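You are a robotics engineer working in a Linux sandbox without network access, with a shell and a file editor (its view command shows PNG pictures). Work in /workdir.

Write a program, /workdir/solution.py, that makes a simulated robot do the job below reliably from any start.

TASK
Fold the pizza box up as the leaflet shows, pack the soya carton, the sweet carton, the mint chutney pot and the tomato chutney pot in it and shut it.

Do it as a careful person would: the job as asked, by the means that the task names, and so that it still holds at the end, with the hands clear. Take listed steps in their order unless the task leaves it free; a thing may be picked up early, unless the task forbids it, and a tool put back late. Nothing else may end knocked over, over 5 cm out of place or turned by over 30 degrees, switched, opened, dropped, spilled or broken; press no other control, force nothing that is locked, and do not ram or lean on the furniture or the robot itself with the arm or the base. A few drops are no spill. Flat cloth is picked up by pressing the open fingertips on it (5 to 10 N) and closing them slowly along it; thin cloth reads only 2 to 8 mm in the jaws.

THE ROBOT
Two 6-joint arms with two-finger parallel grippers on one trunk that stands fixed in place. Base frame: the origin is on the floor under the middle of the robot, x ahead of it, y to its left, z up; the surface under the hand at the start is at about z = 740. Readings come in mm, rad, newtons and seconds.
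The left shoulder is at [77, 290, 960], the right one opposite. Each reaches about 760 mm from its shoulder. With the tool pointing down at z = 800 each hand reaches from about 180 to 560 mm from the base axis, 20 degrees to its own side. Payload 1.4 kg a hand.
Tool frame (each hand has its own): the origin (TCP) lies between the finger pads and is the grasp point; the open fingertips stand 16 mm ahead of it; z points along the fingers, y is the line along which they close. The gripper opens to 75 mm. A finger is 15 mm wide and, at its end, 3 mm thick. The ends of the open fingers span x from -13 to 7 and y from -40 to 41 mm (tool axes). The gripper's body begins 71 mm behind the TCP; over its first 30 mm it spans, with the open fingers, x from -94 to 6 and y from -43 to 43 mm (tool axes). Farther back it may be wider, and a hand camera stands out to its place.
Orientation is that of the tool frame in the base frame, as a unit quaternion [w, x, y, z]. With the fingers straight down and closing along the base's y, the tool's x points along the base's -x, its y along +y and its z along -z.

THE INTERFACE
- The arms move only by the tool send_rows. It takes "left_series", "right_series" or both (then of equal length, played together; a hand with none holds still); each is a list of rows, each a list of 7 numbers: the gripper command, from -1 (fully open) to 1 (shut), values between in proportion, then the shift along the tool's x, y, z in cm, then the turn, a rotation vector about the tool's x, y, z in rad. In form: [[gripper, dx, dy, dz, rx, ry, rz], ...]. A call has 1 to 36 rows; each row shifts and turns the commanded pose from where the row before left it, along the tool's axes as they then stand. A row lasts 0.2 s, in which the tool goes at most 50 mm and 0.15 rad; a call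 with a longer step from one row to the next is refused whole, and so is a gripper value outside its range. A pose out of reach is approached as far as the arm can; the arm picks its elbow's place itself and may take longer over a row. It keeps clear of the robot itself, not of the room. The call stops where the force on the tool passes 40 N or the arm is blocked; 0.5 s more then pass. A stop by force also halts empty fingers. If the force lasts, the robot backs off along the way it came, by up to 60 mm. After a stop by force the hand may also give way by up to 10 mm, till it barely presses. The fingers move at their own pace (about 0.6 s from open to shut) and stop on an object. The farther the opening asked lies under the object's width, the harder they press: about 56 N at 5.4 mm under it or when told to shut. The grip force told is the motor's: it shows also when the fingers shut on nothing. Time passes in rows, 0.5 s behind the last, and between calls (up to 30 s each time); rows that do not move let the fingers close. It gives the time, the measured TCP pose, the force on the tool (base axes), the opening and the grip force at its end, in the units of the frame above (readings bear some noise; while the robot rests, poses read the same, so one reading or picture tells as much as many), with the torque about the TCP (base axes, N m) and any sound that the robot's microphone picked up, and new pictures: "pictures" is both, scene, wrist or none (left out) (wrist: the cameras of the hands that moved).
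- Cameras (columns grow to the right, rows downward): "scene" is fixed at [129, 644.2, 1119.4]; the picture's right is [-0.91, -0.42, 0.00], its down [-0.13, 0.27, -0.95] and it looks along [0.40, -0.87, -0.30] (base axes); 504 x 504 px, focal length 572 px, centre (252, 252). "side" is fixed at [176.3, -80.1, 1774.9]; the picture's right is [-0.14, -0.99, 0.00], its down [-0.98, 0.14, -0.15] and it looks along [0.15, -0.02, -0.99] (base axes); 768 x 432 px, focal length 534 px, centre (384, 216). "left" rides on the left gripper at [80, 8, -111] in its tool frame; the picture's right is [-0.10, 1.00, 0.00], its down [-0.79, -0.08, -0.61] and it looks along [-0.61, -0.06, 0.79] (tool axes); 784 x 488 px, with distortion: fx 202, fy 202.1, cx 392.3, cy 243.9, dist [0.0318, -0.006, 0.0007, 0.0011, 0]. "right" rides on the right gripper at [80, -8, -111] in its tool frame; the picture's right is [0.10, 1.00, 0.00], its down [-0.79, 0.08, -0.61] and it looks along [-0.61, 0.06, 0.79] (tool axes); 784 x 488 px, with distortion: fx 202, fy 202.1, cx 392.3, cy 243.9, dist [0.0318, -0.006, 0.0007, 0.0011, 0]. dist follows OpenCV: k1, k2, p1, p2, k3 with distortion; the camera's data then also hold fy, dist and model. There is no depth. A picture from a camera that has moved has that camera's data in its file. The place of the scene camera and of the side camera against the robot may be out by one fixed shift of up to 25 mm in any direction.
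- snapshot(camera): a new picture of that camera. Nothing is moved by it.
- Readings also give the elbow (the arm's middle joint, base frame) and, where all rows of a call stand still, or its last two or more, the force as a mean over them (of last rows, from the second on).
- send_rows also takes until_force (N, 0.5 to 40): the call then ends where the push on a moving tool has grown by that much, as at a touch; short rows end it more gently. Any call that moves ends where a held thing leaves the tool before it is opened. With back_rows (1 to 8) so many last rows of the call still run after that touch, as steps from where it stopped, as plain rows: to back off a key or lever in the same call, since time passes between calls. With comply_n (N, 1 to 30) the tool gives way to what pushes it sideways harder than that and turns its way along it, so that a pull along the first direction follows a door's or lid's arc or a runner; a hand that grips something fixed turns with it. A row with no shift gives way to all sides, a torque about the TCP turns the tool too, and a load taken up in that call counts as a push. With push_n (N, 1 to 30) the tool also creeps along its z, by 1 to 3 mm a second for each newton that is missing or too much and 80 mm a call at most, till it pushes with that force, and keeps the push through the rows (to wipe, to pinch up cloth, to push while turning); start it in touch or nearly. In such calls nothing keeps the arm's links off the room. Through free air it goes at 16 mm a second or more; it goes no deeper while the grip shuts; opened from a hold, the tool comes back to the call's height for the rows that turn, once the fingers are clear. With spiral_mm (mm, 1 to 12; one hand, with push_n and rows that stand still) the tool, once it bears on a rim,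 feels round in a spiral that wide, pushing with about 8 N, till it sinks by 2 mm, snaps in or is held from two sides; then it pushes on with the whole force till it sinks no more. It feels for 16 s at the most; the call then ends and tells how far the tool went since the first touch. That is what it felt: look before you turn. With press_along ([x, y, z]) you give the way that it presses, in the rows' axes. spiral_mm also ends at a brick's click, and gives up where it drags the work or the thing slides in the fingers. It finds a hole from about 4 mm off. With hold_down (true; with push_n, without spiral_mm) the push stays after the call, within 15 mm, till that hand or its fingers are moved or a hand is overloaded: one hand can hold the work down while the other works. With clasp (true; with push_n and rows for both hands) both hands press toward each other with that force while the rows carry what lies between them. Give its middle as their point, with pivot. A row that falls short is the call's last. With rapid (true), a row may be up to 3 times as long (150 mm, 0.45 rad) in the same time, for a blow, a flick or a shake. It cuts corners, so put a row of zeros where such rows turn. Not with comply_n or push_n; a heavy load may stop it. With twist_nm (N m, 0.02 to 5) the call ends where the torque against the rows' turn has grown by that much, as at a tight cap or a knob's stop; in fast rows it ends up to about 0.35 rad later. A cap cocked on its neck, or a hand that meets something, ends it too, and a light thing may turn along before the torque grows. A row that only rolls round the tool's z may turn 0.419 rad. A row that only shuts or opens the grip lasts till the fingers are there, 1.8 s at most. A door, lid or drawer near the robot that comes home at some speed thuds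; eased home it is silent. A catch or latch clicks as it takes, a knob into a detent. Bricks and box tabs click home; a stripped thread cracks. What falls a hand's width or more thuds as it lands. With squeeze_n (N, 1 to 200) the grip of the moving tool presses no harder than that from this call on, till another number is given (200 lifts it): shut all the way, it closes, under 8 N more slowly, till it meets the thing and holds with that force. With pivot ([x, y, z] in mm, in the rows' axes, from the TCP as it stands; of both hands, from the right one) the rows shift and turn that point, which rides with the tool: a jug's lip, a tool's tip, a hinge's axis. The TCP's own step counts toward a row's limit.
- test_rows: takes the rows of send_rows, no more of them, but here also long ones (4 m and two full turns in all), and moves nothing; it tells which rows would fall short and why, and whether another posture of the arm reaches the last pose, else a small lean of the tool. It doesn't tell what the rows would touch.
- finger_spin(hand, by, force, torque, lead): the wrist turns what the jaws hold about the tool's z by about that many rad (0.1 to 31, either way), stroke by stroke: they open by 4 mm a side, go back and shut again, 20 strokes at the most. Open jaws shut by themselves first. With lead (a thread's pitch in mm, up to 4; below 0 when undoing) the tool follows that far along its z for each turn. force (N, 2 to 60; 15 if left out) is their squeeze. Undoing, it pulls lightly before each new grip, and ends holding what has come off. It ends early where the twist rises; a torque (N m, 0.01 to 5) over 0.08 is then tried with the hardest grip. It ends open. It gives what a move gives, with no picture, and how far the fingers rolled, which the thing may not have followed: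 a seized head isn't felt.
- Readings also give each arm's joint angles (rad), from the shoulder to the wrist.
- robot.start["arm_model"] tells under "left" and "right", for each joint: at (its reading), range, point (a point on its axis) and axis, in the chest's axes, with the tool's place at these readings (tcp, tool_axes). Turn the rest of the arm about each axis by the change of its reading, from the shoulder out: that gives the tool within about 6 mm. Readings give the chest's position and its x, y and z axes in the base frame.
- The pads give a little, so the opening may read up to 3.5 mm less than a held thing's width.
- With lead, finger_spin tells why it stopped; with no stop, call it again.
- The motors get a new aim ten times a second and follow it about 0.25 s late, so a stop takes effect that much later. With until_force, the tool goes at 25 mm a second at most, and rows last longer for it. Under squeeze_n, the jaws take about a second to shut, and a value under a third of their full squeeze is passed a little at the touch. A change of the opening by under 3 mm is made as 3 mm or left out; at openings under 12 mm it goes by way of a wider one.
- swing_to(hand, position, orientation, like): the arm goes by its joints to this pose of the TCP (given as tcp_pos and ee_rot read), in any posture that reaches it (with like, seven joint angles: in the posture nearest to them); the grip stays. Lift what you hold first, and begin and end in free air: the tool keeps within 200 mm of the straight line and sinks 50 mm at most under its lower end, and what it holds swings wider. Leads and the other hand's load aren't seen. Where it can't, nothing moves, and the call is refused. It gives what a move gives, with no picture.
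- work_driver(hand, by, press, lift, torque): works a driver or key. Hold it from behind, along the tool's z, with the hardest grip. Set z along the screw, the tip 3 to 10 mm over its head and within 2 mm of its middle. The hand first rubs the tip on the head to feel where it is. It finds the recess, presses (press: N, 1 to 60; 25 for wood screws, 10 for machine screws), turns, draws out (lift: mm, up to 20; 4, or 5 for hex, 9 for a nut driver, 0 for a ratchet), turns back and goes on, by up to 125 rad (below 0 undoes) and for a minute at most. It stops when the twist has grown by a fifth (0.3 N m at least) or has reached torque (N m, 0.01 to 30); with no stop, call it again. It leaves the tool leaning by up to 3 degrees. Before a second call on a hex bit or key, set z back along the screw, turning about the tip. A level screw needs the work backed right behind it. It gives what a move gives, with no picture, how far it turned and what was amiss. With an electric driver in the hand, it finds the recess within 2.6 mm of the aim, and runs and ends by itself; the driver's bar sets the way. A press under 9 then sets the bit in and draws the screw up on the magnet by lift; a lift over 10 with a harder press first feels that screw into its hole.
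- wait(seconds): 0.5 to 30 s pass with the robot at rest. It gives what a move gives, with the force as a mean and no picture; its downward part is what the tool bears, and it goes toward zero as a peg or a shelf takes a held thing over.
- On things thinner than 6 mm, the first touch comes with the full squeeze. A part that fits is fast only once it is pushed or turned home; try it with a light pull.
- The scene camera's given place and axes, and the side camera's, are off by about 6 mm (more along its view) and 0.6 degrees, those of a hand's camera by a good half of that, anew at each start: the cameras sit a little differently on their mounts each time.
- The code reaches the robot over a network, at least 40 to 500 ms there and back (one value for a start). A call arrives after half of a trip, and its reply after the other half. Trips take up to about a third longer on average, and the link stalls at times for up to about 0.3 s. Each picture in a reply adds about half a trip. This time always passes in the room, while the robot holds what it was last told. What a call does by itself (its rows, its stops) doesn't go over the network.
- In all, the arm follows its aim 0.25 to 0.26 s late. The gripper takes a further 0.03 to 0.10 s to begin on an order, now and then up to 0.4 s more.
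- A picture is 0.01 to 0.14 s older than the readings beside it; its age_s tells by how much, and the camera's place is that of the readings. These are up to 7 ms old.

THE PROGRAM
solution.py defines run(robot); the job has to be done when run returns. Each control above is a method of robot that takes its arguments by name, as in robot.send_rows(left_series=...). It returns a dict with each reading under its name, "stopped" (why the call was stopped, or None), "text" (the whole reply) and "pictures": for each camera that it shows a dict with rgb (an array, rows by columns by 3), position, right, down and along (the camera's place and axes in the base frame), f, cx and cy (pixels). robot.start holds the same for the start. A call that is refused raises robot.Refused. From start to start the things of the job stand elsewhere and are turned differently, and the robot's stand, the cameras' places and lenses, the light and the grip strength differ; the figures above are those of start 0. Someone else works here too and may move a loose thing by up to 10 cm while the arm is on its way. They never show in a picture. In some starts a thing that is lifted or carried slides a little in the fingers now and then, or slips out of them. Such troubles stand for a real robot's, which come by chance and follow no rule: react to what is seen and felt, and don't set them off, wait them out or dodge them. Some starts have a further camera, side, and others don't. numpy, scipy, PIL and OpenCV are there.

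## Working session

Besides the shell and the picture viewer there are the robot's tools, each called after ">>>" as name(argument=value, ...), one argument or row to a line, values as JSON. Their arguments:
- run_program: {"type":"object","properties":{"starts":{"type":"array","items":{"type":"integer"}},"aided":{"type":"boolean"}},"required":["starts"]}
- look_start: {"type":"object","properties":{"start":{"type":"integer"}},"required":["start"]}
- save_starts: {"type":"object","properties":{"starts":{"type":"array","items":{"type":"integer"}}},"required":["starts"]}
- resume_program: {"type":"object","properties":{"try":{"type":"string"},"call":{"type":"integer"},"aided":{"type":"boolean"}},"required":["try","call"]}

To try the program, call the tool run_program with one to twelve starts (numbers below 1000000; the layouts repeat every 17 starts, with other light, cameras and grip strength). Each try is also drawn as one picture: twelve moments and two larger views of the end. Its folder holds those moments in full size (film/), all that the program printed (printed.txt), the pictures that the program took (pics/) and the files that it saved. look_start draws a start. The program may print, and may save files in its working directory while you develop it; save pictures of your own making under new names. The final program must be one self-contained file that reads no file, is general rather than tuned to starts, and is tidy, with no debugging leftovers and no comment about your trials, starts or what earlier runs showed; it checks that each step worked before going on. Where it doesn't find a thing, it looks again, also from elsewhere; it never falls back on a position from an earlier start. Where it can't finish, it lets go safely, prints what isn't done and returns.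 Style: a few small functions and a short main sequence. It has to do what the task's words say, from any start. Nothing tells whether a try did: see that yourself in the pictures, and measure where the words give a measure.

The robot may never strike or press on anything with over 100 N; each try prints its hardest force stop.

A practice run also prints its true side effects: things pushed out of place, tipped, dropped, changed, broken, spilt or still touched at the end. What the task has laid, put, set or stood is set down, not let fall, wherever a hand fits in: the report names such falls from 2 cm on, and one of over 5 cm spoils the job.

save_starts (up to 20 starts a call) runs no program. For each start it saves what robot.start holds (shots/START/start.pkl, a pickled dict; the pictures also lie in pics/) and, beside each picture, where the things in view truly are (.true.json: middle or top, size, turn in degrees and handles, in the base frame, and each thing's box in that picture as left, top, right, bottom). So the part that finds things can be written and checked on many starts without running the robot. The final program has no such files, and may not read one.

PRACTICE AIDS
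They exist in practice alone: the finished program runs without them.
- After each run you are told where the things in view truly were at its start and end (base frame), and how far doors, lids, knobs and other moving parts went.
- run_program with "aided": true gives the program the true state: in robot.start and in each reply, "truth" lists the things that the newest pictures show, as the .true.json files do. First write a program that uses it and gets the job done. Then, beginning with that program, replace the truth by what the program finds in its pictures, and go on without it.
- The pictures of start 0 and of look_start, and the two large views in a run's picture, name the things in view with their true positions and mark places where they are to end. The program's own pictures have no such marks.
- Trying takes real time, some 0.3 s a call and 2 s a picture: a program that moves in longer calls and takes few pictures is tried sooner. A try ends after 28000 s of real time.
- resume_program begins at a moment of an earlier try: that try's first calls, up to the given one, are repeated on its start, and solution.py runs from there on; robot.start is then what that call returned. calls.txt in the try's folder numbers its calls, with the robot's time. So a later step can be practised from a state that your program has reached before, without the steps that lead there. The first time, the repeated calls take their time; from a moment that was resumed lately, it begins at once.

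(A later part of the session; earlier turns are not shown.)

```bash
cd /workdir && cat src/g_fold.py src/h_two.py src/k_main.py
```

```text
# ---------------------------------------------------------------- creasing with one hand

PRESS = 24.0
FULL_LEAN = 37.0
HAND_LENGTH = 256.0         # from the wrist to the fingertips
WRIST_TORQUE = 3400.0       # N mm that the wrist bears without being taken for blocked


class Straddle:
    """A hand whose inner finger stands on the card and holds it down, while its outer finger moves a panel.

    `out` is the heading from the inner to the outer finger. A positive lean raises the outer finger.
    """

    def __init__(self, arm, foot, out):
        self.arm, self.job, self.foot, self.out = arm, arm.job, vec(foot[0], foot[1], 2.5), out
        self.sense = min((1, -1), key=lambda s: abs(arm.solve(*self.job.aim(self.foot, down(out + 90 * s))[:2])[0][5]))

    def aim(self, lean, width, jaws=None, lift=None, drag=2.0):
        """The aim at this lean and width of the jaws: pressing as hard as the wrist bears, or else lifted."""
        out, (s, c) = self.out, sincos(lean)
        press = min(PRESS, (WRIST_TORQUE - drag * HAND_LENGTH * c) / (HAND_LENGTH * abs(s) + width * c / 2 + 1))
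        force = -press * EZ - drag * rz(out) @ EX if lift is None else NO_FORCE
        return self.job.aim(self.foot + (lift or 0) * EZ, down(out + 90 * self.sense, -lean, out), jaws, force,
                            TIP - self.sense * width / 2 * EY)

    def ease(self):
        return self.arm.ease(self.aim(1, OPEN, lift=CLEAR), self.aim(-4, OPEN), self.aim(FULL_LEAN, 30, 30))

    def lean(self):
        return np.degrees(np.arcsin(self.sense * self.arm.pose()[1][2, 1]))

    def plant(self, lean=1):
        high, low = (self.aim(lean, OPEN, OPEN, lift=lift) for lift in (CLEAR, 7))
        self.arm.travel(high, height=0)
        self.arm.settle(high, 3)
        self.arm.move(low, step=15, free=True)
        self.arm.settle(low, 1.5)
        self.arm.move(self.aim(lean, OPEN, lift=-2), self.aim(lean, OPEN), step=4)

    def stand(self, lean, jaws=None, drag=2.0, width=None, **options):
        """Leans about the planted finger, wherever that has crept to, and works the jaws."""
        self.arm.move(self.aim(lean, width or self.arm.width, jaws, drag=drag), turn=0.05, **options)
        crept = self.arm.point(TIP - self.sense * self.arm.width / 2 * EY) - self.foot
        self.foot[:2] += np.clip(crept[:2] / 2, -3, 3)

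    def close(self, lean, least, squeeze):
        """Closes on the panel, keeping the planted finger in its place, till the jaws stand."""
        for _ in range(10):
            width = self.arm.width
            self.stand(lean, least, 2.5, squeeze_n=squeeze)
            if self.arm.width > width - 1.5 or self.arm.width < least + 1:
                break

    def lift_edge(self):
        """Takes the edge of a flat panel with the very tip of the outer finger and leans over with it; tells if it had it."""
        for lean in (-2.5, -3.2, -3.9, -4.6):
            self.stand(lean)
            if self.lean() < -1.9:
                break
        self.close(lean, OPEN - 19, 10)
        self.stand(lean, self.arm.width - 6, 3.5, squeeze_n=16)
        self.stand(14, None, 4)
        caught = self.arm.grip > 1.5
        self.stand(29, self.arm.width - 9, 3, self.arm.width - 4, squeeze_n=11)
        return caught

    def fold_over(self, least, squeeze):
        """Takes a raised edge on the outer finger's pad, leans over with it and closes to that width, if it yields."""
        self.close(-2, least, squeeze)
        for lean in np.linspace(0, FULL_LEAN, 4)[1:]:
            self.stand(lean, least, 2.5, max(least, self.arm.width - 5))
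        self.close(FULL_LEAN, least, squeeze)

    def leave(self):
        self.stand(min(self.lean(), 10), OPEN, width=OPEN, squeeze_n=200)
        self.arm.move(self.aim(3, OPEN, lift=8), self.aim(0, OPEN, lift=CLEAR), step=15, free=True)


def bend(arm, crease, least, best, place, along=0.0):
    """Works a level crease, at a point along it, till its panel rests at the least angle or more."""
    world, panel, springback, caught = arm.world, PANELS[crease], 63.0, False
    hinge, length = panel.at * panel.out + along * np.abs(np.cross(panel.out, EZ)), (panel.outline @ panel.out[:2]).max() - panel.at
    for stroke in range(12):
        rest = world.angle(crease)
        if rest > least:
            return
        flat = rest < 22 and (not caught or stroke % 3 == 0)
        inset = min(58, OPEN - 5 - length * (1 if rest < 27 else sincos(rest - 6)[1]))
        hand, peak = Straddle(arm, hinge - inset * panel.out, heading(panel.out)), min(160, best + springback)
        if hand.ease() < 0.06:
            place_box(arm, place)
        try:
            hand.plant()
            if flat:
                caught = hand.lift_edge()
            else:
                hand.fold_over(inset * sincos(peak)[0] / sincos(peak - FULL_LEAN)[0] - 1.5, max(8, 6 + stroke * 0.6))
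            hand.leave()
        except Stopped:
            arm.withdraw()
        world.expect(crease, 15 if flat else min(rest + 20, 80), 22)
        look(arm, hand.aim(0, OPEN, OPEN, lift=95).shifted(-45 * world.axes @ panel.out))
        if rest > 60:
            springback += best - world.angle(crease)
    raise Stuck(f'the {crease} panel does not stay up')
# ---------------------------------------------------------------- folding with both hands

PACKING_PLACE = vec(365, -100, 182)     # x, y and heading of the box where both hands reach all of it
ROLLING_PLACE = vec(388, -180, 184)
HEEL = vec(-94, 0, -71)                 # the far lower edge of the gripper's body

# Stations of the hand that works the front: y and z of a fingertip, the lean, the jaws' width and the push along y and z.
RAISE = vec((-211, 5, 28, 75, 0, 0), (-208, 0, 28, 75, 1, -1.5), (-192, 0, 28, 75, 2.5, -1.5), (-192, 10, 28, 75, 2, 0.5),
            (-188, 24, 28, 75, 2.5, 1), (-179, 42, 28, 75, 2.5, 1), (-160, 56, 28, 75, 2.5, 1), (-136, 68, 28, 75, 2, 0.5),
            (-112, 76, 28, 75, 2, 0), (-90, 78, 28, 75, 2, 0), (-125, 76, 28, 75, 0, 0), (-150, 125, 28, 75, 0, 0))
ROLL = vec((-190, 56, 26, 0, 0, 0), (-150, 58, 26, 0, 0, 0), (-128, 68, 26, 0, 1, 0), (-108, 75, 26, 10, 2, 0),
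           (-88, 79, 24, 35, 3.5, 0), (-69, 78, 20, 60, 3.5, -1.5), (-55, 67, 15, 68, 2, -3), (-49, 51, 10, 68, 0, -4),
           (-53, 35, 6, 64, -1.5, -5), (-64, 23, 3, 56, -2.5, -5), (-75, 18, 1, 45, -3, -3), (-79, 16, 0, 24, -1, -1))


def sweep_ear(arm, side, end):
    """Sweeps an ear round its upright crease, far enough for it to stay turned in."""
    R = down(0, 22, 45 * end) if side < 0 else down(0, 18, 90 * end)
    way = [vec(side * (86.5 - 46 * s), end * (88.2 + 46 * c), 31 - 8 * max(c, 0)) for s, c in map(sincos, np.arange(-50, 163, 12.5))]
    way[0] = way[0] + (10 * side * (side > 0), 8 * end, 0)
    come_down(arm, way[0], R, 0)
    arm.move(*(arm.job.aim(station, R) for station in way[1:]), step=8)
    D('ear', arm.point() - way[-1], quiet=True)  #dev
    arm.move(*(arm.job.aim(station, R) for station in (*way[-2:10:-1], way[9])), step=10)
    arm.move(arm.job.aim(way[9] + 55 * EZ, R), step=15, free=True)


def turn_ear(holder, pusher, side, end):
    """One hand holds the box by a side and keeps that upright; the other turns the side's ear."""
    y, lean = (-70, 35) if end > 0 else (50, 25)
    job, point, R = holder.job, (87 * side, y, 10), ry(3 * side) @ down(-90 * end, lean, -90 * end)
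    come_down(holder, point, R, 45)
    if 1 < holder.work_jaws(0, 30) < 6:
        holder.move(job.aim(point, R, force=-12 * EZ))
        sweep_ear(pusher, side, end)
        holder.move(job.aim(point, R))
    D('hold', holder.point(), holder.width, holder.grip, quiet=True)  #dev
    holder.withdraw(45, TABLE + 100)


def work_front(holder, pusher, x, table, finger):
    """Holds the floor down and leads a fingertip through stations: finger is 1 for the one nearer the lid, -1 for the other."""
    pin(holder, 28, 50, down(90, 25, 90), press=25)
    way = [pusher.job.aim((x, y, z), rx(lean) @ down(0, np.interp(y, (-160, -80), (0, 5))), width, (0, *push),
                          TIP - finger * width / 2 * EY) for y, z, lean, width, *push in table]
    pusher.travel(way[0].shifted(60 * EZ), squeeze_n=200)
    pusher.settle(way[0].shifted(60 * EZ), 3)
    pusher.move(way[0], step=15, free=True)
    pusher.settle(way[0], 1.5)
    for aim in way[1:]:
        (pusher.bear_down if aim.force[2] < -2.5 else pusher.follow)(aim, step=7)


def pinch_roll(arm):
    """Closes the jaws over the rolled wall near its end, and tells whether its three layers lie between them."""
    aim = arm.job.aim((60, -88.2, 18), down(0, 5), 14)
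    for _ in range(3):
        arm.follow(aim, step=7)
        if arm.point()[0] > 52:
            break
        aim = aim.shifted((60 - arm.point()[0]) * arm.world.axes[:, 0])
    arm.work_jaws(0, 30)
    D('pinch', arm.point(), arm.width, arm.grip)  #dev
    return 6.5 < arm.width < 11.5


def press_tabs(arm):
    """Leans the gripper's heel on the pinched wall; each pinch lines the tabs up, and as it slackens they go home."""
    job, point, clicks = arm.job, vec(*arm.point()[:2], 16) + 5 * EX, arm.job.clicks
    arm.work_jaws(11)
    arm.follow(job.aim(point + 6 * EZ, down(0, -22)), turn=0.05)
    for press in (22, 27, 27, 32, 34):
        arm.follow(job.aim(point, down(0, -25), force=-press * EZ, at=HEEL), step=3)
        arm.work_jaws(0, 25)
        arm.work_jaws(14)
        D('press', press, arm.point(), vec(*job.reply['left_force']))  #dev
        if job.clicks > clicks:
            break
    arm.follow(job.aim(point + 6 * EZ, down(0, -22), 14), job.aim(point + 22 * EZ, down(0, -10), 45))
    arm.move(job.aim(point + 60 * EZ, down(0, 5), OPEN), step=15)


def lift_lid(holder, lifter):
    """Holds the floor down and swings the back wall upright, with the lid, by a wing that pivots in the jaws."""
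    job, wing = holder.job, holder.world.angle('wing+')
    R = down(90, 90 - wing, 0)

    def station(back, lid):
        return job.aim(folded('wing+', vec(106, 275, 0), {'back': back, 'lid': lid, 'wing+': wing}), R, on=8 * EZ)

    pin(holder, 15, -30, rx(30) @ down(0, 10), 0, 14)
    come_down(lifter, folded('wing+', vec(98, 275, 0), {'wing+': wing}), R, 45)
    if 1 < lifter.work_jaws(0, 20) < 6:
        lifter.move(*(station(back, 5) for back in (5, 15, 30, 45, 60, 75, 91, 75, 60, 45, 38)), step=15)
    D('lifted', lifter.width)  #dev
    lifter.withdraw(30, lifter.pose()[0][2] + 50)
    lifter.move(Aim(*lifter.pose()).shifted(45 * job.world.axes[:, 0]))
    unpin(holder)


def on_lid(job, back, lid, press=0.0):
    """The aim of shut fingers that push the lid from behind: by its far edge while it overhangs, then by its face."""
    R, angles = rx(-30) @ down(0, 12), {'back': back, 'lid': lid}
    if back + lid < 77:
        return job.aim(folded('lid', vec(0, 314.7, -HALF_CARD), angles), R, 0, on=vec(0, 13.8, -19))
    return job.aim(folded('lid', vec(0, 272, -HALF_CARD), angles), R, 0, -press * EZ, on=TIP + np.interp(lid, (30, 90), (3, 0)) * EY)


def tuck_lid(guide, pusher):
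    """One hand swings the lid down; the other holds the front wall and, like a shoehorn, guides the flap in behind it."""
    job = guide.job
    come_down(guide, (15, -78, 60), rx(42) @ down(0, 10), 0, 90)
    guide.move(job.aim((15, -78, 48), rx(42) @ down(0, 10), force=-10 * EZ), step=4)
    start = min(job.world.angle('back') - 14, 20)
    pusher.travel(on_lid(job, start, 5).shifted(job.world.axes @ vec(40, 50, 80)), height=0)
    pusher.move(on_lid(job, start, 5).shifted(job.world.axes @ vec(0, 30, 0)), free=True)
    pusher.move(*(on_lid(job, back, 8) for back in np.linspace(start, 91, 7)), step=20)
    pusher.move(*(on_lid(job, 90, lid) for lid in (20, 35, 50, 61)), step=10)
    D('lid', pusher.point())  #dev
    guide.move(job.aim((15, -74, 50), rx(18) @ down(0, 10), force=-2 * EZ), turn=0.05)
    D('horn', guide.point())  #dev
    pusher.move(*(on_lid(job, 90, lid) for lid in (68, 75, 82)), step=7)
    tucked = pusher.point()[2] < 79
    D('lid', pusher.point())  #dev
    if not tucked:
        pusher.move(on_lid(job, 90, 55), step=10)
    guide.move(Aim(*guide.pose()), *(job.aim(point, rx(25) @ down(0, 10)) for point in ((15, -92, 90), (15, -135, 110))), step=10)
    D('horn out')  #dev
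    if tucked:
        pusher.move(on_lid(job, 90, 87), on_lid(job, 90, 90, 3), step=5)
        D('pressed', pusher.point())  #dev
    unpin(pusher)


# ---------------------------------------------------------------- the steps

def room(job):
    """The y up to which the table is free of the snacks and their board."""
    return min(top[1] for top in job.snacks.values()) - 72


def find_things(job):
    for arm in sorted((job.left, job.right), key=lambda arm: -SIDE[arm.hand] * arm.pose()[0][1]):
        arm.swing(arm.home)
    search_snacks(job.left, SNACKS)
    job.left.park()
    if room(job) < -70:
        raise Stuck('the board stands where the box has to be folded')
    survey(job.right, np.arange(0, 360, 6.0))
    place_box(job.right, vec(380, -205 if room(job) < 80 else -180, 184), 16)
    survey(job.right, np.arange(-8, 9, 4.0))
    job.right.park()
    survey(job.left, np.arange(-8, 9, 4.0))
    for hand in SIDE:
        job.world.trust(hand)
    search_snacks(job.left, SNACKS)
    job.left.park()


def raise_sides(job):
    look(job.right)
    for side in ('side-', 'side+'):
        bend(job.right, side, 82, 87, vec(376, np.clip(room(job) - 225, -215, -180), 184))


def turn_ears(job):
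    for holder, pusher, end in ((job.left, job.right, 1), (job.right, job.left, -1)):
        place_box(job.right, vec(372, np.clip(room(job) - 205, -195, -170), 187))
        job.right.park()
        for side in (-1, 1):
            turn_ear(holder, pusher, side, end)
            job.world.expect(('back' if end > 0 else 'front') + (' ear+' if side > 0 else ' ear-'), 87, 3)
        job.left.park()
        look(job.right)


def raise_front(job):
    world = job.world
    for _ in range(5):
        place_box(job.right, ROLLING_PLACE - np.clip(60 - room(job), 0, 48) * EY)
        hand = Straddle(job.right, (0, -130), -90)
        hand.plant()
        caught = hand.lift_edge()
        hand.leave()
        world.expect('inner', 8, 3)
        look(job.right)
        if not caught:
            continue
        work_front(job.right, job.left, 20, RAISE, -1)
        job.left.park()
        unpin(job.right)
        for crease, angle, doubt in (('front', 35, 15), ('top', 10, 5), ('inner', 10, 5)):
            world.expect(crease, angle, doubt)
        look(job.right)
        if world.angle('front') > 25:
            return
    raise Stuck('the front wall does not rise')


def lock_front(job):
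    world = job.world
    for _ in range(1):
        place_box(job.right, ROLLING_PLACE)
        work_front(job.right, job.left, 60, ROLL, 1)
        pinched = pinch_roll(job.left)
        unpin(job.right)
        job.right.park()
        if pinched:
            pull_box(job.left, PACKING_PLACE + 3 * EZ)
            press_tabs(job.left)
        else:
            job.left.withdraw(OPEN, TABLE + 120)
        job.left.park()
        if job.clicks:
            for crease in ('front', 'top', 'inner', 'front ear+', 'front ear-', 'side+', 'side-'):
                world.expect(crease, 89.6, 0.5)
            look(job.right)
            return
    raise Stuck('the tabs do not click home')


def crease_lid(job):
    for wing in ('wing-', 'wing+'):
        bend(job.right, wing, 83, 88, PACKING_PLACE, 243)
    bend(job.right, 'flap', 75, 85, PACKING_PLACE)


def raise_back(job):
    for _ in range(3):
        place_box(job.right, PACKING_PLACE)
        job.right.park()
        lift_lid(job.left, job.right)
        job.right.park()
        job.world.expect('back', 30, 12)
        job.world.expect('lid', 3, 4)
        look(job.left)
        if job.world.angle('back') > 15:
            return
    raise Stuck('the back wall does not rise')


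def pack_snacks(job):
    for snack in SNACKS:
        pack_snack(job.left, snack)


def shut_lid(job):
    tuck_lid(job.left, job.right)
    job.left.park()
    for crease in ('back', 'lid', 'flap', 'wing+', 'wing-'):
        job.world.expect(crease, 90, 4)
    look(job.right)
    job.right.park()


STEPS = (('find the blank and the snacks', find_things), ('raise the sides', raise_sides), ('turn the ears in', turn_ears),
         ('raise the front wall', raise_front), ('roll and lock the front wall', lock_front),
         ("crease the lid's wings and flap", crease_lid), ('raise the back wall', raise_back),
         ('pack the snacks', pack_snacks), ('shut the lid', shut_lid))
```

```bash
cd /workdir && cat src/c_vision.py src/d_world.py
```

```text
# ---------------------------------------------------------------- pictures

CARD_OVER_TABLE = 0.26      # how much the card's log(red / blue) lies above the table's
UNSURE = 10.0               # a panel whose angle is in this much doubt is not used to place the box


def project(picture, pose, points):
    """Pixels of points, seen by a camera at pose = (position, axes); nan for what lies out of its sight."""
    x, y, z = np.moveaxis((points - pose[0]) @ pose[1], -1, 0)
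    z = np.where(z > 0.39 * np.hypot(x, y), z, np.nan)
    x, y = x / z, y / z
    k1, k2, p1, p2, k3 = picture.get('dist', np.zeros(5))
    r2 = x * x + y * y
    k = 1 + r2 * (k1 + r2 * (k2 + r2 * k3))
    x, y = x * k + 2 * p1 * x * y + p2 * (r2 + 2 * x * x), y * k + p1 * (r2 + 2 * y * y) + 2 * p2 * x * y
    return np.stack([picture['f'] * x + picture['cx'], picture.get('fy', picture['f']) * y + picture['cy']], -1) - 0.5


def colours_at(picture, pixels):
    """Smoothed colours at a grid of pixels; black outside the picture."""
    if 'smooth' not in picture:
        picture['smooth'] = cv2.GaussianBlur(picture['rgb'].astype(np.float32), (0, 0), 0.7)
    return cv2.remap(picture['smooth'], np.nan_to_num(pixels, nan=-9).astype(np.float32), None, cv2.INTER_LINEAR)


def brownness(colours):
    return np.log((colours[..., 0] + 4) / (colours[..., 2] + 4))


def table_grid(x0, x1, y0, y1, step, z):
    x, y = np.meshgrid(np.arange(x0, x1, step), np.arange(y0, y1, step))
    return np.dstack([x, y, np.full(x.shape, z)]).astype(float)


def find_edges(picture, pixels, normals, reach, limit):
    """For each pixel, how far along its normal the card ends and the table begins; nan where no such edge is near."""
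    steps = np.arange(-reach - 4, reach + 4.1, 0.5)
    colours = colours_at(picture, pixels[:, None] + steps[None, :, None] * normals[:, None])
    brown, green = brownness(colours), colours[..., 1]
    inside, outside = np.s_[:, 3:-13], np.s_[:, 13:-3]
    fits = (brown[inside] > limit) & (brown[outside] < limit) & (brown[outside] > limit - 0.3) & (green.min(1, keepdims=True) > 1) \
        & (green[outside] > 0.75 * green[inside]) & (green[inside] > 0.3 * green[outside])
    drop = np.where(fits, brown[inside] - brown[outside], 0)
    best = (np.minimum(drop, 0.3) * (1 - 0.3 * np.abs(steps[8:-8]) / reach)).argmax(1)
    rows, near = np.arange(len(best))[:, None], best[:, None] + np.arange(3, 14)
    window = colours[rows, near]
    slope = np.einsum('nkc,nc->nk', window[:, 2:] - window[:, :-2], window[:, -1] - window[:, 0]).clip(1e-3) ** 2
    return np.where(drop[rows[:, 0], best] > 0.14, np.sum(slope * steps[near[:, 1:-1]], 1) / slope.sum(1), np.nan)


def nudged(pose, change):
    return pose[0] + change[:3], spin(change[3:6]) @ pose[1]


def match_box(picture, pose, spread, angles, doubts, limit):
    """Fits the camera's pose (box frame, with covariance spread) and the crease angles to the box's outline.

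    Returns the changes to both, their covariance and the share of each panel's outline that was found.
    """
    size = 6 + len(angles)
    root = np.zeros((size, size))
    root[:6, :6], root[6:, 6:] = np.linalg.cholesky(spread), np.diag(doubts)
    state, sure = np.zeros(size), {'floor': True}
    for name, doubt in zip(CREASES, doubts):
        sure[name] = doubt < UNSURE and sure[PANELS[name].parent]
    for reach in (20, 12, 7, 4, 3):
        change = root @ state
        now = nudged(pose, change)
        index, face, points, outward = silhouette(angles + change[6:], now[0])
        pixels = project(picture, now, points)
        along = project(picture, now, points + np.cross(outward, points - now[0]) / 300) - pixels
        normals = along[:, ::-1] * (1, -1) / np.linalg.norm(along, axis=1, keepdims=True)
        normals *= np.sign(np.sum(normals * (project(picture, now, points + outward) - pixels), 1))[:, None]
        edges = find_edges(picture, pixels, normals, reach, limit)
        found = np.isfinite(edges) & np.array(list(sure.values()))[EDGE_PANEL[index]]
        targets = (pixels + edges[:, None] * normals)[found]

        def misses(trial):
            change = root @ trial
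            seen = project(picture, nudged(pose, change), edge_places(angles + change[6:], index[found], face[found]))
            return np.nan_to_num(np.sum((seen - targets) * normals[found], 1))

        def costs(trial):
            scale, miss = max(0.6, reach / 6), misses(trial)
            return np.concatenate([np.sign(miss) * np.sqrt(np.log1p((miss / scale) ** 2)), trial])

        fit = least_squares(costs, state, max_nfev=15)
        state = fit.x
    good = index[found][np.abs(misses(state)) < 1.2]
    support = {name: int(np.sum(EDGE_PANEL[good] == i)) for i, name in enumerate(PANELS)}
    return root @ state, root @ np.linalg.inv(fit.jac.T @ fit.jac) @ root.T, support


def fingertip_pixel(grey, guess):
    """The apex of the dark finger near a pixel: the middle of its topmost row that is four pixels wide."""
    zoom, (left, top) = 4, np.round(guess - 16).astype(int)
    patch = cv2.resize(grey[top:top + 40, left:left + 32], None, fx=zoom, fy=zoom, interpolation=cv2.INTER_LINEAR)
    dark = patch < (np.percentile(patch, 3) + np.percentile(patch, 70)) / 2
    row = max(np.flatnonzero(dark.sum(1) < 4 * zoom), default=0)
    return vec(left, top) + (vec(np.flatnonzero(dark[row]).mean() if dark[row].any() else np.nan, row) + 0.5) / zoom - 0.5


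# ---------------------------------------------------------------- what is known

APEX = vec(7, 39.2, 12.5)    # the tool point at which fingertip_pixel finds an open finger
SLOTS = {'left': np.s_[3:45], 'right': np.s_[45:87], 'scene': np.s_[87:93], 'side': np.s_[93:99]}


class World:
    """A Kalman filter over the box's place and the flaws of both arms and all cameras, with the crease angles beside it."""

    def __init__(self):
        self.state, sigma = np.zeros(99), np.ones(99)
        for hand in SIDE:
            flaws = [np.r_[[2.0] * 3, 0.005 + 0.04 * np.abs(axis)] for axis, _ in links(hand)] + [vec(4, 4, 4, 0.008, 0.008, 0.008)]
            flaws[0][:3] = 5
            sigma[SLOTS[hand]] = np.ravel(flaws)
        sigma[SLOTS['scene']] = sigma[SLOTS['side']] = vec(15, 15, 15, 0.012, 0.012, 0.012)
        self.spread = np.diag(sigma ** 2)
        self.angles, self.doubts = np.zeros(len(CREASES)), np.full(len(CREASES), 0.05)
        self.limits, self.support = {}, {}

    @property
    def origin(self):
        return vec(self.state[0], self.state[1], TABLE)

    @property
    def axes(self):
        return rz(self.state[2])

    def angle(self, crease):
        return self.angles[CREASES.index(crease)]

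    def expect(self, crease, angle, doubt):
        self.angles[CREASES.index(crease)], self.doubts[CREASES.index(crease)] = angle, doubt
        NEW.add(crease)  #dev

    def loosen(self, shift=8.0, turn=3.0):
        """The box may have moved, and its raised panels a little."""
        self.doubts = np.maximum(self.doubts, 3.0 * (self.angles > 3))
        self.spread[:3], self.spread[:, :3] = 0, 0
        self.spread[:3, :3] = np.diag([shift, shift, turn]) ** 2

    def trust(self, hand):
        """This arm's flaws are known well enough; no later picture is to change them."""
        self.spread[SLOTS[hand]], self.spread[:, SLOTS[hand]] = 0, 0

    def tool(self, hand, q, slack, state=None):
        """The true TCP pose at the joint readings q; slack tells to which side the shoulder's play was last taken up."""
        flaws = (self.state if state is None else state)[SLOTS[hand]].reshape(7, 6)
        weight = 8.6 * np.sin(q[1]) + 5.3 * np.sin(q[1] + q[2] - 0.24) + 1.5 * np.sin(q[1:4].sum())
        return forward(hand, q + vec(-0.0033 * slack, 0.0013 * (weight - 9), 0, 0, 0, 0), flaws)[:2]

    def camera(self, picture, state=None):
        """The true pose of the camera that took a picture."""
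        flaw = (self.state if state is None else state)[SLOTS[picture['camera']]][-6:]
        position, axes = nudged(picture['mount'], flaw)
        if picture['camera'] not in SIDE:
            return position, axes
        p, R = self.tool(picture['camera'], picture['joints'], picture['slack'], state)
        return p + R @ position, R @ axes

    def camera_at_box(self, picture, state):
        position, axes = self.camera(picture, state)
        back = rz(-state[2])
        return back @ (position - vec(state[0], state[1], TABLE)), back @ axes

    def slopes(self, measure, camera):
        """The Jacobian of a measure of the state that depends on the box and one camera."""
        value = measure(self.state)
        H = np.zeros((len(value), len(self.state)))
        for i in np.r_[0:3, SLOTS[camera]]:
            H[:, i] = (measure(self.state + 1e-4 * (np.arange(len(self.state)) == i)) - value) / 1e-4
        return H

    def learn_fingertips(self, pictures):
        """Ties a hand's camera to its open fingertips, from pictures with different backgrounds."""
        first = pictures[0]
        grey = np.max([cv2.GaussianBlur(picture['rgb'].astype(np.float32).mean(2), (0, 0), 0.5) for picture in pictures], 0)

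        def apexes(state):
            return project(first, nudged(first['mount'], state[SLOTS[first['camera']]][-6:]), APEX * vec((1, 1, 1), (1, -1, 1))).ravel()

        miss = np.ravel([fingertip_pixel(grey, guess) for guess in apexes(self.state).reshape(2, 2)]) - apexes(self.state)
        if np.all(np.abs(miss) < 14):
            H = self.slopes(apexes, first['camera'])
            gain = self.spread @ H.T @ np.linalg.inv(H @ self.spread @ H.T + 0.4 ** 2 * np.eye(4))
            self.state, self.spread = self.state + gain @ miss, self.spread - gain @ H @ self.spread

    def card_limit(self, picture):
        """The brownness that parts card from table in this camera's pictures."""
        if picture['camera'] not in self.limits:
            colours = colours_at(picture, project(picture, self.camera(picture), table_grid(220, 560, -560, 400, 4, TABLE)))
            lit = colours[..., 1] > 0.6 * np.percentile(colours[..., 1], 80)
            counts, bins = np.histogram(brownness(colours[lit]), np.arange(-0.3, 1.0, 0.02))
            counts = np.convolve(counts, [1, 2, 3, 2, 1], 'same')
            gap = round(CARD_OVER_TABLE / 0.02)
            self.limits[picture['camera']] = bins[np.argmax(counts[:-gap] * np.sqrt(counts[gap:]))] + 0.01 + CARD_OVER_TABLE / 2
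        return self.limits[picture['camera']]

    def votes(self, picture, grid):
        """For points of the table: 1 where the picture shows card toward them, -1 where it doesn't, 0 where it can't tell."""
        colours = colours_at(picture, project(picture, self.camera(picture), grid))
        above = brownness(colours) - self.card_limit(picture)
        lit = colours[..., 1] > 0.45 * np.percentile(colours[..., 1][colours[..., 1] > 0], 80)
        return (lit * np.where((above > 0) & (above < 0.3), 1, -1)).astype(np.float32)

    def search(self, picture, turns):
        """Puts the box where its shape best covers the card in a picture, trying these turns of it."""
        grid, patch = table_grid(-240, 1040, -880, 680, 4, TABLE), table_grid(-400, 400, -400, 400, 4, 0)
        votes, eye, best = self.votes(picture, grid), self.camera_at_box(picture, self.state)[0], (-np.inf,)
        shape = hits_box(self.angles, eye, patch.reshape(-1, 3)).reshape(patch.shape[:2]).astype(np.float32)
        shape = 1.5 * shape - 0.5 * cv2.dilate(shape, np.ones((11, 11)))
        for yaw in self.state[2] + turns:
            turned = cv2.warpAffine(shape, cv2.getRotationMatrix2D((100, 100), -yaw, 1), shape.shape)
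            _, score, _, (column, row) = cv2.minMaxLoc(cv2.matchTemplate(votes, turned, cv2.TM_CCORR))
            best = max(best, (score, *grid[row + 100, column + 100, :2], yaw))
        self.state[:3] = best[1:]
        self.loosen(25, 6)

    def read_creases(self, picture):
        """Gives each crease in doubt the angle at which the box's shape best covers the card in a picture."""
        patch, eye = table_grid(-260, 260, -300, 420, 4, 0), self.camera_at_box(picture, self.state)[0]
        votes = self.votes(picture, self.origin + patch @ self.axes.T).ravel()
        rays, votes = patch.reshape(-1, 3)[votes != 0], votes[votes != 0]
        for i in np.flatnonzero(self.doubts >= UNSURE):
            tries = np.arange(max(0, self.angles[i] - 2.5 * self.doubts[i]), self.angles[i] + 2.5 * self.doubts[i], 3.0)
            scores = [votes[hits_box(np.where(np.arange(len(CREASES)) == i, angle, self.angles), eye, rays)].sum() for angle in tries]
            self.angles[i], self.doubts[i] = tries[np.argmax(scores - ((tries - self.angles[i]) / self.doubts[i]) ** 2)], 4.0

    def see(self, picture, least=40):
        """Updates everything from the box's outline in a picture, if enough of that is found; tells whether it was."""
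        def away_from(pose):
            def measure(state):
                position, axes = self.camera_at_box(picture, state)
                return np.r_[position - pose[0], rotvec_of(axes @ pose[1].T)]
            return measure

        noise = np.diag(vec(0.7, 0.7, 0.7, 0.0025, 0.0025, 0.0025) ** 2)
        guess = self.camera_at_box(picture, self.state)
        H = self.slopes(away_from(guess), picture['camera'])
        before = H @ self.spread @ H.T + noise
        change, after, self.support = match_box(picture, guess, before, self.angles, self.doubts, self.card_limit(picture))
        if sum(self.support.values()) < least:
            return False
        start, measure = self.state, away_from(nudged(guess, change))
        for _ in range(3):
            H = self.slopes(measure, picture['camera'])
            gain = self.spread @ H.T @ np.linalg.inv(H @ self.spread @ H.T + noise)
            self.state = start + gain @ (H @ (self.state - start) - measure(self.state))
        settled = np.eye(len(start)) - gain @ H
        self.spread = settled @ self.spread @ settled.T + gain @ (noise + after[:6, :6]) @ gain.T
        self.angles, self.doubts = self.angles + change[6:], np.sqrt(np.diag(after)[6:])
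        return True


def labelled(picture, camera, reply, slack=0.0):
    """A picture with what World needs to know of it: its camera, that camera's mount and the arm's joints."""
    position = vec(*picture['position'])
    u, _, vt = np.linalg.svd(vec(picture['right'], picture['down'], picture['along']).T)
    if camera not in SIDE:
        return dict(picture, camera=camera, mount=(position, u @ vt))
    p, R = reading(reply, camera)
    return dict(picture, camera=camera, mount=((position - p) @ R, R.T @ u @ vt), joints=inverse(camera, p, R)[0], slack=slack)
```

```bash
cd /workdir && cat src/i_items.py src/j_pack.py dev/harness.py dev/all.py dev/coll.py; cat lg prs; ls runs | tail -12; ls tmp
```

```text
# ---------------------------------------------------------------- finding the snacks

BOARD = 8.0                 # the thickness of the board on which the snacks are served


class Snack(NamedTuple):
    """A carton has a white label in a coloured border, a pot a coloured disc in a white rim; label holds their half sizes."""
    name: str
    size: tuple
    label: tuple
    hues: tuple
    place: tuple            # x, y and the heading of the hand in the box frame

    @property
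    def round(self):
        return self.size[0] == self.size[1]

    def outline(self, grow=0.0):
        a, b = vec(*self.label) + grow
        if self.round:
            return a * vec(*[(c, s, 0) for s, c in map(sincos, range(0, 360, 9))])
        corners = vec((a, b, 0), (-a, b, 0), (-a, -b, 0), (a, -b, 0))
        return np.vstack([np.linspace(p, q, 10, endpoint=False) for p, q in zip(corners, np.roll(corners, -1, 0))])


SNACKS = (Snack('soya carton', (100, 52, 32), (44.5, 20.5), (40, 67), (-43, 25, -90)),
          Snack('sweet carton', (72, 42, 24), (31.8, 16.8), (68, 95), (32, 46, 0)),
          Snack('mint chutney pot', (46, 46, 30), (20, 20), (105, 155), (3, -45, -80)),
          Snack('tomato chutney pot', (46, 46, 30), (20, 20), (-5, 32), (45, -9, -110)))


def colour_share(colours, hues):
    """How fully, from 0 to 1, colours are of a hue."""
    red, green, blue = np.moveaxis(np.log(colours + 4), -1, 0)
    chroma = red - green - 0.05 + 1j * (green - blue - 0.08)
    hue = np.degrees(np.angle(chroma))
    return (((hue > hues[0]) & (hue < hues[1])) * np.clip(2 * np.abs(chroma) - 0.5, 0, 1)).astype(np.float32)


def spot(snack, picture, camera, around, radius):
    """The middle of a snack's top and its heading, near a point that lies at the top's height; None if it isn't there."""
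    step, half = 1.5, 38
    grid = table_grid(-radius - 60, radius + 60, -radius - 60, radius + 60, step, 0) + around
    share, best = colour_share(colours_at(picture, project(picture, camera, grid)), snack.hues), (0,)
    for yaw in [0] if snack.round else range(0, 180, 5):
        label, top = (cv2.fillPoly(np.zeros((2 * half + 1,) * 2, np.float32),
                                   [np.round(((snack.outline(grow) @ rz(-yaw))[:, :2] / step + half) * 16).astype(np.int32)], 1, shift=4)
                      for grow in (-0.7, 3.3))
        pattern = ((top - label) / (top - label).sum() - label / label.sum()) * (-1 if snack.round else 1)
        _, score, _, (column, row) = cv2.minMaxLoc(cv2.matchTemplate(share, pattern, cv2.TM_CCORR))
        best = max(best, (score, *grid[row + half, column + half], yaw))
    SCORE[0] = best[0]  #dev
    return vec(*best[1:]) if best[0] > 0.25 else None


def fit_top(snack, picture, camera, found):
    """Refines what spot found on the label's edge, whose size also tells the height."""
    def cost(change):
        middle = found[:3] + vec(*change[:2], 0) + change[2] * (found[:3] - camera[0]) / (found[2] - camera[0][2])
        rings = vec(snack.outline(1.6), snack.outline(-1.6)) @ rz(-found[3] - change[3]) + middle
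        outside, inside = colours_at(picture, project(picture, camera, rings))[..., 2].mean(1)
        return (inside - outside if snack.round else outside - inside), vec(*middle, found[3] + change[3])

    simplex = np.vstack([np.zeros(4), np.diag([1.0, 1.0, 4.0, 2.0])])
    return cost(minimize(lambda change: cost(change)[0], np.zeros(4), method='Nelder-Mead',
                         options=dict(initial_simplex=simplex, xatol=0.05, fatol=0.02)).x)[1]


SCORE = [0]  #dev


# ---------------------------------------------------------------- packing

SNACK_VIEWS = [((350, 170, 950), (170, 12, 170)), ((430, 120, 900), (110, 20, 130)), ((420, 330, 930), (215, 15, 200)),
               ((270, 230, 920), (165, 0, 0)), ((360, -10, 900), (150, 20, 130))]
SQUEEZE = 10.0


def search_snacks(arm, snacks):
    """Looks over the table till all these snacks have been seen, and notes where they are."""
    missing = list(snacks)
    for point, way in SNACK_VIEWS:
        picture = arm.picture(tip_at(point, down(*way), OPEN))
        for snack in list(missing):
            found = spot(snack, picture, arm.world.camera(picture), vec(400, 170, TABLE + BOARD + snack.size[2]), 360)
            D('search', snack.name[:5], found, '%.2f' % SCORE[0], quiet=True)  #dev
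            if found is not None:
                arm.job.snacks[snack] = found
                missing.remove(snack)
        if not missing:
            return
    raise Stuck(f'the {missing[0].name} was not found')


def measure(arm, snack, picture, around, radius):
    """The middle of a snack's top and its heading in a near picture, or None."""
    camera = arm.world.camera(picture)
    found = spot(snack, picture, camera, around[:3], radius)
    found = found if found is None else fit_top(snack, picture, camera, found)
    D('measure', snack.name[:5], found, '%.2f' % SCORE[0], true_item(snack))  #dev
    return found


def holding(snack, top, yaw, lean, jaws=None):
    """The aim of a hand at this heading and lean that has the middle of a snack's top at a point."""
    return tip_at(top[:3] - 18 * EZ, down(yaw, lean, yaw), jaws)


def berth(world, snack):
    """Where the middle of a snack's top is to lie in the box, and the heading of the hand that sets it down."""
    x, y, yaw = snack.place
    return world.origin + world.axes @ vec(x, y, 2 * HALF_CARD + snack.size[2]), world.state[2] + yaw


def choose_hold(arm, snack):
    """The heading and lean of the hand with which it best reaches both a snack and its berth."""
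    top, (goal, goal_yaw) = arm.job.snacks[snack], berth(arm.world, snack)

    def merit(hold):
        aims = holding(snack, top, *hold), holding(snack, goal, goal_yaw, hold[1])
        there, here = (arm.ease(aim, aim.shifted(65 * EZ)) for aim in aims)
        return min(there, here, 0.2) + 0.01 * there - 0.001 * abs(hold[1] - 18)

    yaws = np.arange(0, 360, 30) if snack.round else top[3] + vec(0, 180)
    return max(((yaw, lean) for yaw in yaws for lean in range(6, 35, 4)), key=merit)


def approach(arm, snack):
    """Brings the open hand over a snack, wherever that now lies, and tells the hold to take it with."""
    snacks = arm.job.snacks
    for _ in range(5):
        yaw, lean = choose_hold(arm, snack)
        picture = arm.picture(holding(snack, snacks[snack], yaw, lean, OPEN).shifted(60 * EZ), height=TABLE + 110, squeeze_n=200)
        before, found = snacks[snack], measure(arm, snack, picture, snacks[snack], 120)
        if found is None:
            search_snacks(arm, [snack])
            continue
        snacks[snack], turn = found, 0 if snack.round else wrap(2 * (found[3] - yaw)) / 2
        if np.linalg.norm(found[:2] - before[:2]) < 18 and abs(turn) < 12:
            return yaw + turn, lean
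    raise Stuck(f'the {snack.name} was not found')


def pick(arm, snack, yaw, lean):
    """Takes a snack and lifts it over the height of the walls; tells whether it is in the jaws."""
    top, width = arm.job.snacks[snack].copy(), snack.size[1]
    top[2] = np.clip(top[2] - snack.size[2], TABLE + 2, TABLE + BOARD) + snack.size[2]
    aim = holding(snack, top, yaw, lean, width + 22)
    arm.move(aim.shifted(28 * EZ), step=15, free=True)
    arm.settle(aim.shifted(28 * EZ), 2)
    arm.move(aim, step=12, free=True)
    arm.settle(aim, 1.5)
    if abs(arm.work_jaws(0, SQUEEZE) - width + 2) < 7:
        D('grasp', arm.width, arm.grip)  #dev
        arm.move(aim.shifted(58 * EZ), step=15, free=True)
    return abs(arm.width - width + 2) < 7


def put(arm, snack, lean):
    """Carries a snack over its berth, sees how it sits in the jaws, and sets it down there."""
    world = arm.world
    goal, yaw = berth(world, snack)
    picture = arm.picture(holding(snack, goal, yaw, lean).shifted(64 * EZ), height=0, step=25)
    p, R = arm.pose()
    held = p + R @ TIP + 18 * EZ
    found = measure(arm, snack, picture, held, 25)
    slid = NO_FORCE if found is None else np.clip(found[:3] - held, (-20, -20, -8), (20, 20, 3))
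    world.loosen(4, 1.5)
    if not world.see(picture, 25):
        look(arm)
    D('over', sum(world.support.values()), world.state[:3], 'slid', slid, arm.width)  #dev
    aim = holding(snack, *berth(world, snack), lean).shifted(-slid)
    for height, tolerance in ((60, 2), (36, 1.5), (0, 2)):
        arm.move(aim.shifted(height * EZ), step=12, free=height > 0)
        arm.settle(aim.shifted(height * EZ), tolerance)
    D('down', arm.pose()[0] - aim.p)  #dev
    if arm.pose()[0][2] - aim.p[2] > 12:
        raise Stuck(f'the {snack.name} does not go into the box')
    arm.work_jaws(snack.size[1] + 7)
    arm.move(Aim(*arm.pose()).shifted(60 * EZ), step=12, free=True)
    arm.job.snacks[snack] = vec(*goal, yaw)


def is_packed(arm, snack, picture):
    """Whether a picture shows a snack standing on the box's floor, clear of where the wings and the flap come down."""
    world = arm.world
    found = measure(arm, snack, picture, berth(world, snack)[0], 60)
    if found is None:
        return False
    arm.job.snacks[snack] = found
    x, y, z = ((snack.outline(4) @ rz(-found[3]) + found[:3] - world.origin) @ world.axes).T
    return np.abs(x).max() < 78 and y.min() > -75 and y.max() < 88 and z[0] < snack.size[2] + 18


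def pack_snack(arm, snack):
    for _ in range(5):
        try:
            yaw, lean = approach(arm, snack)
            if pick(arm, snack, yaw, lean):
                put(arm, snack, lean)
            else:
                arm.withdraw(min(OPEN, arm.width + 25), TABLE + 100)
        except Stopped:
            if arm.grip > 2 and arm.width > snack.size[1] - 9:
                raise
            arm.withdraw(OPEN, TABLE + 100)
        if is_packed(arm, snack, look(arm)):
            return
    raise Stuck(f'the {snack.name} could not be packed')
import pickle
np.set_printoptions(precision=1, suppress=True, linewidth=170)
AB={'right side':'side+','left side':'side-','right front ear':'fe+','left front ear':'fe-','right back ear':'be+','left back ear':'be-','front wall':'front','wall top':'top','inner wall':'inner','back wall':'back','right lid wing':'w+','left lid wing':'w-','lid flap':'flap'}
def who():
    import sys; f=sys._getframe(); o=[]
    while f: o.append(f.f_code.co_name); f=f.f_back
    return [n for n in o if n not in('who','note','f','call','move','follow')][:3]
class Spy:
    def __init__(s,robot): s.r=robot; s.start=robot.start; s.Refused=robot.Refused; s.n=0; s.T={}; s.seen={}; s.near=99; s.cps={}; s.log=[]; s.job=None; s.note({k:v for k,v in robot.start.items() if 'hand' not in k})
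    def note(s,r):
        for t in r.get('truth') or []: s.T[t['name'].replace('pizza box ','')]=t
        s.log.append(dict(n=s.n,cmd=s.job and {a.hand:(a.command,a.force,a.at,a.slack[0]) for a in(s.job.left,s.job.right)},box=s.job and s.job.world.state[:3].copy(),fn=who(),r={k:v for k,v in r.items() if k not in('pictures','text','arm_model')}))
        for k,v in r.items():
            if not (k.startswith(('left_','right_','chest','stop')) or 'allow a turn' in k or k in('t','text','truth','pictures','arm_model','taken')): print('  ##',s.n,k,':',str(v)[:160])
        if r.get('stopped'): print('  ## stopped',s.n,r['stopped'][11:90])
    def __getattr__(s,name):
        def f(**k):
            r=getattr(s.r,name)(**k); s.n+=1; s.note(r); return r
        return f
    def news(s):
        o=''
        for n,t in s.T.items():
            if 'now' in t and abs(s.seen.get(n,0)-t['now'])>=.8: s.seen[n]=t['now']; o+=f" {AB.get(n,n)}={t['now']:.0f}"
        b=s.T.get('pizza box')
        if b:
            v=np.r_[b['centre'][:2],b['centre'][2]-741,b['yaw']%360,b['tilt']]
            if abs(v-s.seen.get('box',0)).max()>1.3: s.seen['box']=v; o+=' box(%s)'%','.join('%.0f'%a for a in v)
        if s.near<20: o+=f' near{s.near:.0f}'
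        s.near=99; return o
SPY=None
def D(*a,quiet=False):
    if not (quiet and QUIET): print(SPY.n,*[round(float(x),1) if isinstance(x,(float,np.floating)) else x for x in a],SPY.news())
QUIET=True
def check_hands(arm,q):
    o=arm.job.left if arm.hand=='right' else arm.job.right; a,b=arm.pose(q),o.pose(o.meant)
    if np.linalg.norm(a[0]-b[0])<330:
        d=cKDTree(cloud(o.hand,*b,1-o.jaws/37.5)).query(cloud(arm.hand,*a,1-arm.jaws/37.5),distance_upper_bound=60)[0].min(); SPY.near=min(SPY.near,d)
        if d<5: print(f'  ## hands {d:.0f}',arm.hand,a[0])
def cp(name):
    j=SPY.job; SPY.cps[name]=(SPY.n,pickle.dumps(dict(n=SPY.n,T=SPY.T,seen=SPY.seen,world=j.world.__dict__,snacks={k.name:v for k,v in j.snacks.items()},
        extra={k:v for k,v in j.__dict__.items() if k not in('robot','reply','world','left','right','snacks')},reply={k:v for k,v in j.reply.items() if k.startswith(('left','right'))},arms={a.hand:{k:v for k,v in a.__dict__.items() if k not in('job','world','home')} for a in(j.left,j.right)})))
def truepose(arm):
    W=arm.world; pic=arm.picture(); g=W.camera_at_box(pic,W.state)
    ch,_,sup=match_box(pic,g,np.diag(vec(8,8,8,.04,.04,.04)**2),W.angles,W.doubts,W.card_limit(pic)); pc,C=nudged(g,ch)
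    m,M=nudged(pic['mount'],W.state[SLOTS[arm.hand]][-6:]); R=C@M.T; return pc-R@m,R,sum(sup.values())
def peek(cam='side'):
    SPY.snapshot(camera=cam); D('peek')
def run(robot):
    global SPY
    SPY=Spy(robot); st=STATE and pickle.loads(STATE)
    if st: SPY.start={**st['reply'],**robot.start}
    j=SPY.job=Job(SPY)
    if st:
        SPY.n=st['n']; SPY.T={**st['T'],**SPY.T}; SPY.seen=st['seen']; j.world.__dict__.update(st['world']); j.__dict__.update(st['extra'])
        j.snacks={k:st['snacks'][k.name] for k in SNACKS if k.name in st.get('snacks',{})}
        for a in(j.left,j.right): a.__dict__.update(st['arms'][a.hand])
    try: experiment(j)
    except Exception:
        import traceback,sys; e=sys.exc_info(); print('EXC',repr(e[1])[:150],[f'{f.name}:{f.lineno}' for f in traceback.extract_tb(e[2])][1:])
    try: D('end t=%.0f'%j.reply.get('t',0)); cp('end'); pickle.dump(SPY.cps,open('cps.pkl','wb')); pickle.dump(SPY.log,open('log.pkl','wb'))
    except Exception as e: print('TAIL',repr(e)[:200])
    print('\n'*3000+' '*3000)
NEW=set()

def true_item(snack):
    t=SPY.T.get(snack.name)
    return '' if not t else 'T(%.0f,%.0f,%.0f,%.0f t%.0f)'%(*t['centre'][:2],t['foot_top_z'][1],t['yaw']%180,t['tilt'])
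LAST=99
def experiment(j):
    for i,(what,step) in enumerate(STEPS):
        if i<getattr(j,'done',0) or i>LAST: continue
        step(j); j.done=i+1; D('=== %d'%i,what,'t=%.0f'%j.reply['t']); cp('s%d'%i)
from scipy.spatial import cKDTree
def hand_cloud(h,w):
    P=[]
    for H in np.arange(0,81,5.):
        x0=-5-H if H<=53 else max(-99,-58-(H-53)*2.3); t=3+min(H,62)*.31
        for x in np.linspace(x0,7,int((7-x0)/6)+2):
            tt=3+(t-3)*np.clip((x-x0)/25+H/100,0,1)
            for s in(1,-1): P+=[(x,s*w/2,16-H),(x,s*(w/2+tt),16-H)]
    for x in np.linspace(-94,6,13):
        for y in np.linspace(-45,45,12): P+=[(x,y,-71),(x,y,-101)]
    for z in np.arange(-100,-215,-8):
        for a in np.arange(0,6.28,.3): r=30 if z>-140 else 40; P.append((-44+r*np.cos(a),r*np.sin(a),z))
    for x in np.arange(-10,80,6): P.append((x,8*SIDE[h],-122))
    for d in np.random.default_rng(0).normal(size=(40,3)): P.append([88,8*SIDE[h],-118]+15*d/np.linalg.norm(d))
    return np.array(P)
CLOUD={}
def cloud(h,p,R,g):
    w=round(37.5*(1-g)/15)*15
    if (h,w) not in CLOUD: CLOUD[h,w]=hand_cloud(h,w)
    return p+CLOUD[h,w]@R.T
#!/usr/bin/env python3
# lg run start from to hand creases...
exec(open('/workdir/tmp/lib.py').read())
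run,st,a,b=map(int,sys.argv[1:5]); h={'r':'right','l':'left'}[sys.argv[5]]; want=sys.argv[6:]
AB={'right side':'side+','left side':'side-','right front ear':'fe+','left front ear':'fe-','right back ear':'be+','left back ear':'be-','front wall':'front','wall top':'top','inner wall':'inner','back wall':'back','right lid wing':'w+','left lid wing':'w-','lid flap':'flap'}
d=f'runs/{run:03d}_start{st}'; L=pickle.load(open(d+'/log.pkl','rb')); j=restore(run,'end',f'start{st}'); W=j.world; T={}; prev=None; OFF=vec(*eval(os.environ.get('OFF','0,0,0')))
for e in L:
    r=e['r']
    for t in r.get('truth') or []: n=t['name'].replace('pizza box ',''); T[AB.get(n,n)]=t
    if e['n']<=a and prev and prev['fn'][-1]=='look' and e['fn'][-1]!='look': B=T['pizza box']; OFF=e['box']-vec(*B['centre'][:2],B['yaw']%360)
    prev=e
    if a<=e['n']<=b and h+'_tcp_pos' in r and (os.environ.get('ALL') or e['fn'][0] not in('settle','travel')):
        arm=getattr(j,h); j.reply=r; cmd,arm.force,arm.at,sl=e['cmd'][h]; arm.slack[0]=sl; p,R=arm.pose(); w=r[h+'_gripper_width']; B=T['pizza box']; A=rz(B['yaw']+OFF[2]); o=vec(*B['centre'][:2],740)+vec(*OFF[:2],0)
        f=lambda v:','.join('%.0f'%x for x in v).replace('-0','0')
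        tips=' '.join(f(t) for t in sorted(((p+R@(TIP+k*w/2*EY)-o)@A for k in (-1,1)),key=lambda t:np.hypot(t[0],t[1]))) if os.environ.get('TWO') else f((p+R@TIP-o)@A)
        print(e['n'],e['fn'][e['fn'][0] in('stand','travel','bear_down')][:6],tips,'L',f(np.degrees(np.arcsin(-(A.T@R)[:2,2]))),'w%.0f g%.0f'%(w,r[h+'_grip_force']),'F',f(-vec(*r[h+'_force'])@A),'B',f([*B['centre'][:2],B['yaw']%360,B['tilt']]),*['%.0f'%T[n]['now'] if n in T else '?' for n in want])
#!/bin/bash
# prs run [from [to]]
cd /workdir; for d in runs/$(printf %03d $1)_*; do echo $d; grep -v '^\s*$' $d/printed.txt | cut -c1-${W:-200} | awk -v a=${2:-0} -v b=${3:-99999} '{n=($1=="##")?(($2=="stopped")?$3:$2):$1; if(n+0>0) m=n+0; if(m>=a&&m<=b) print}'; done
071_start3
071_start6
072_start6
073_start6
074_start12
074_start13
074_start5
075_start0
075_start12
075_start13
075_start5
075_start8
a.png
a.py
b.py
c.py
cal.pkl
cps.pkl
crop.py
d.py
dry.py
e.py
ed.py
f.py
flex.pkl
ft.py
g.py
geo.py
h.py
it1.py
it2.py
it3.py
lay.py
left.npz
lg.py
lib.py
log.pkl
m0.png
m1.png
mont.py
mont2.py
mont3.py
r.py
r1.py
r2.py
r3.py
r4.py
r5.py
r6.py
reach.py
right.npz
s.py
t1.py
t2.py
t3.py
top.py
```

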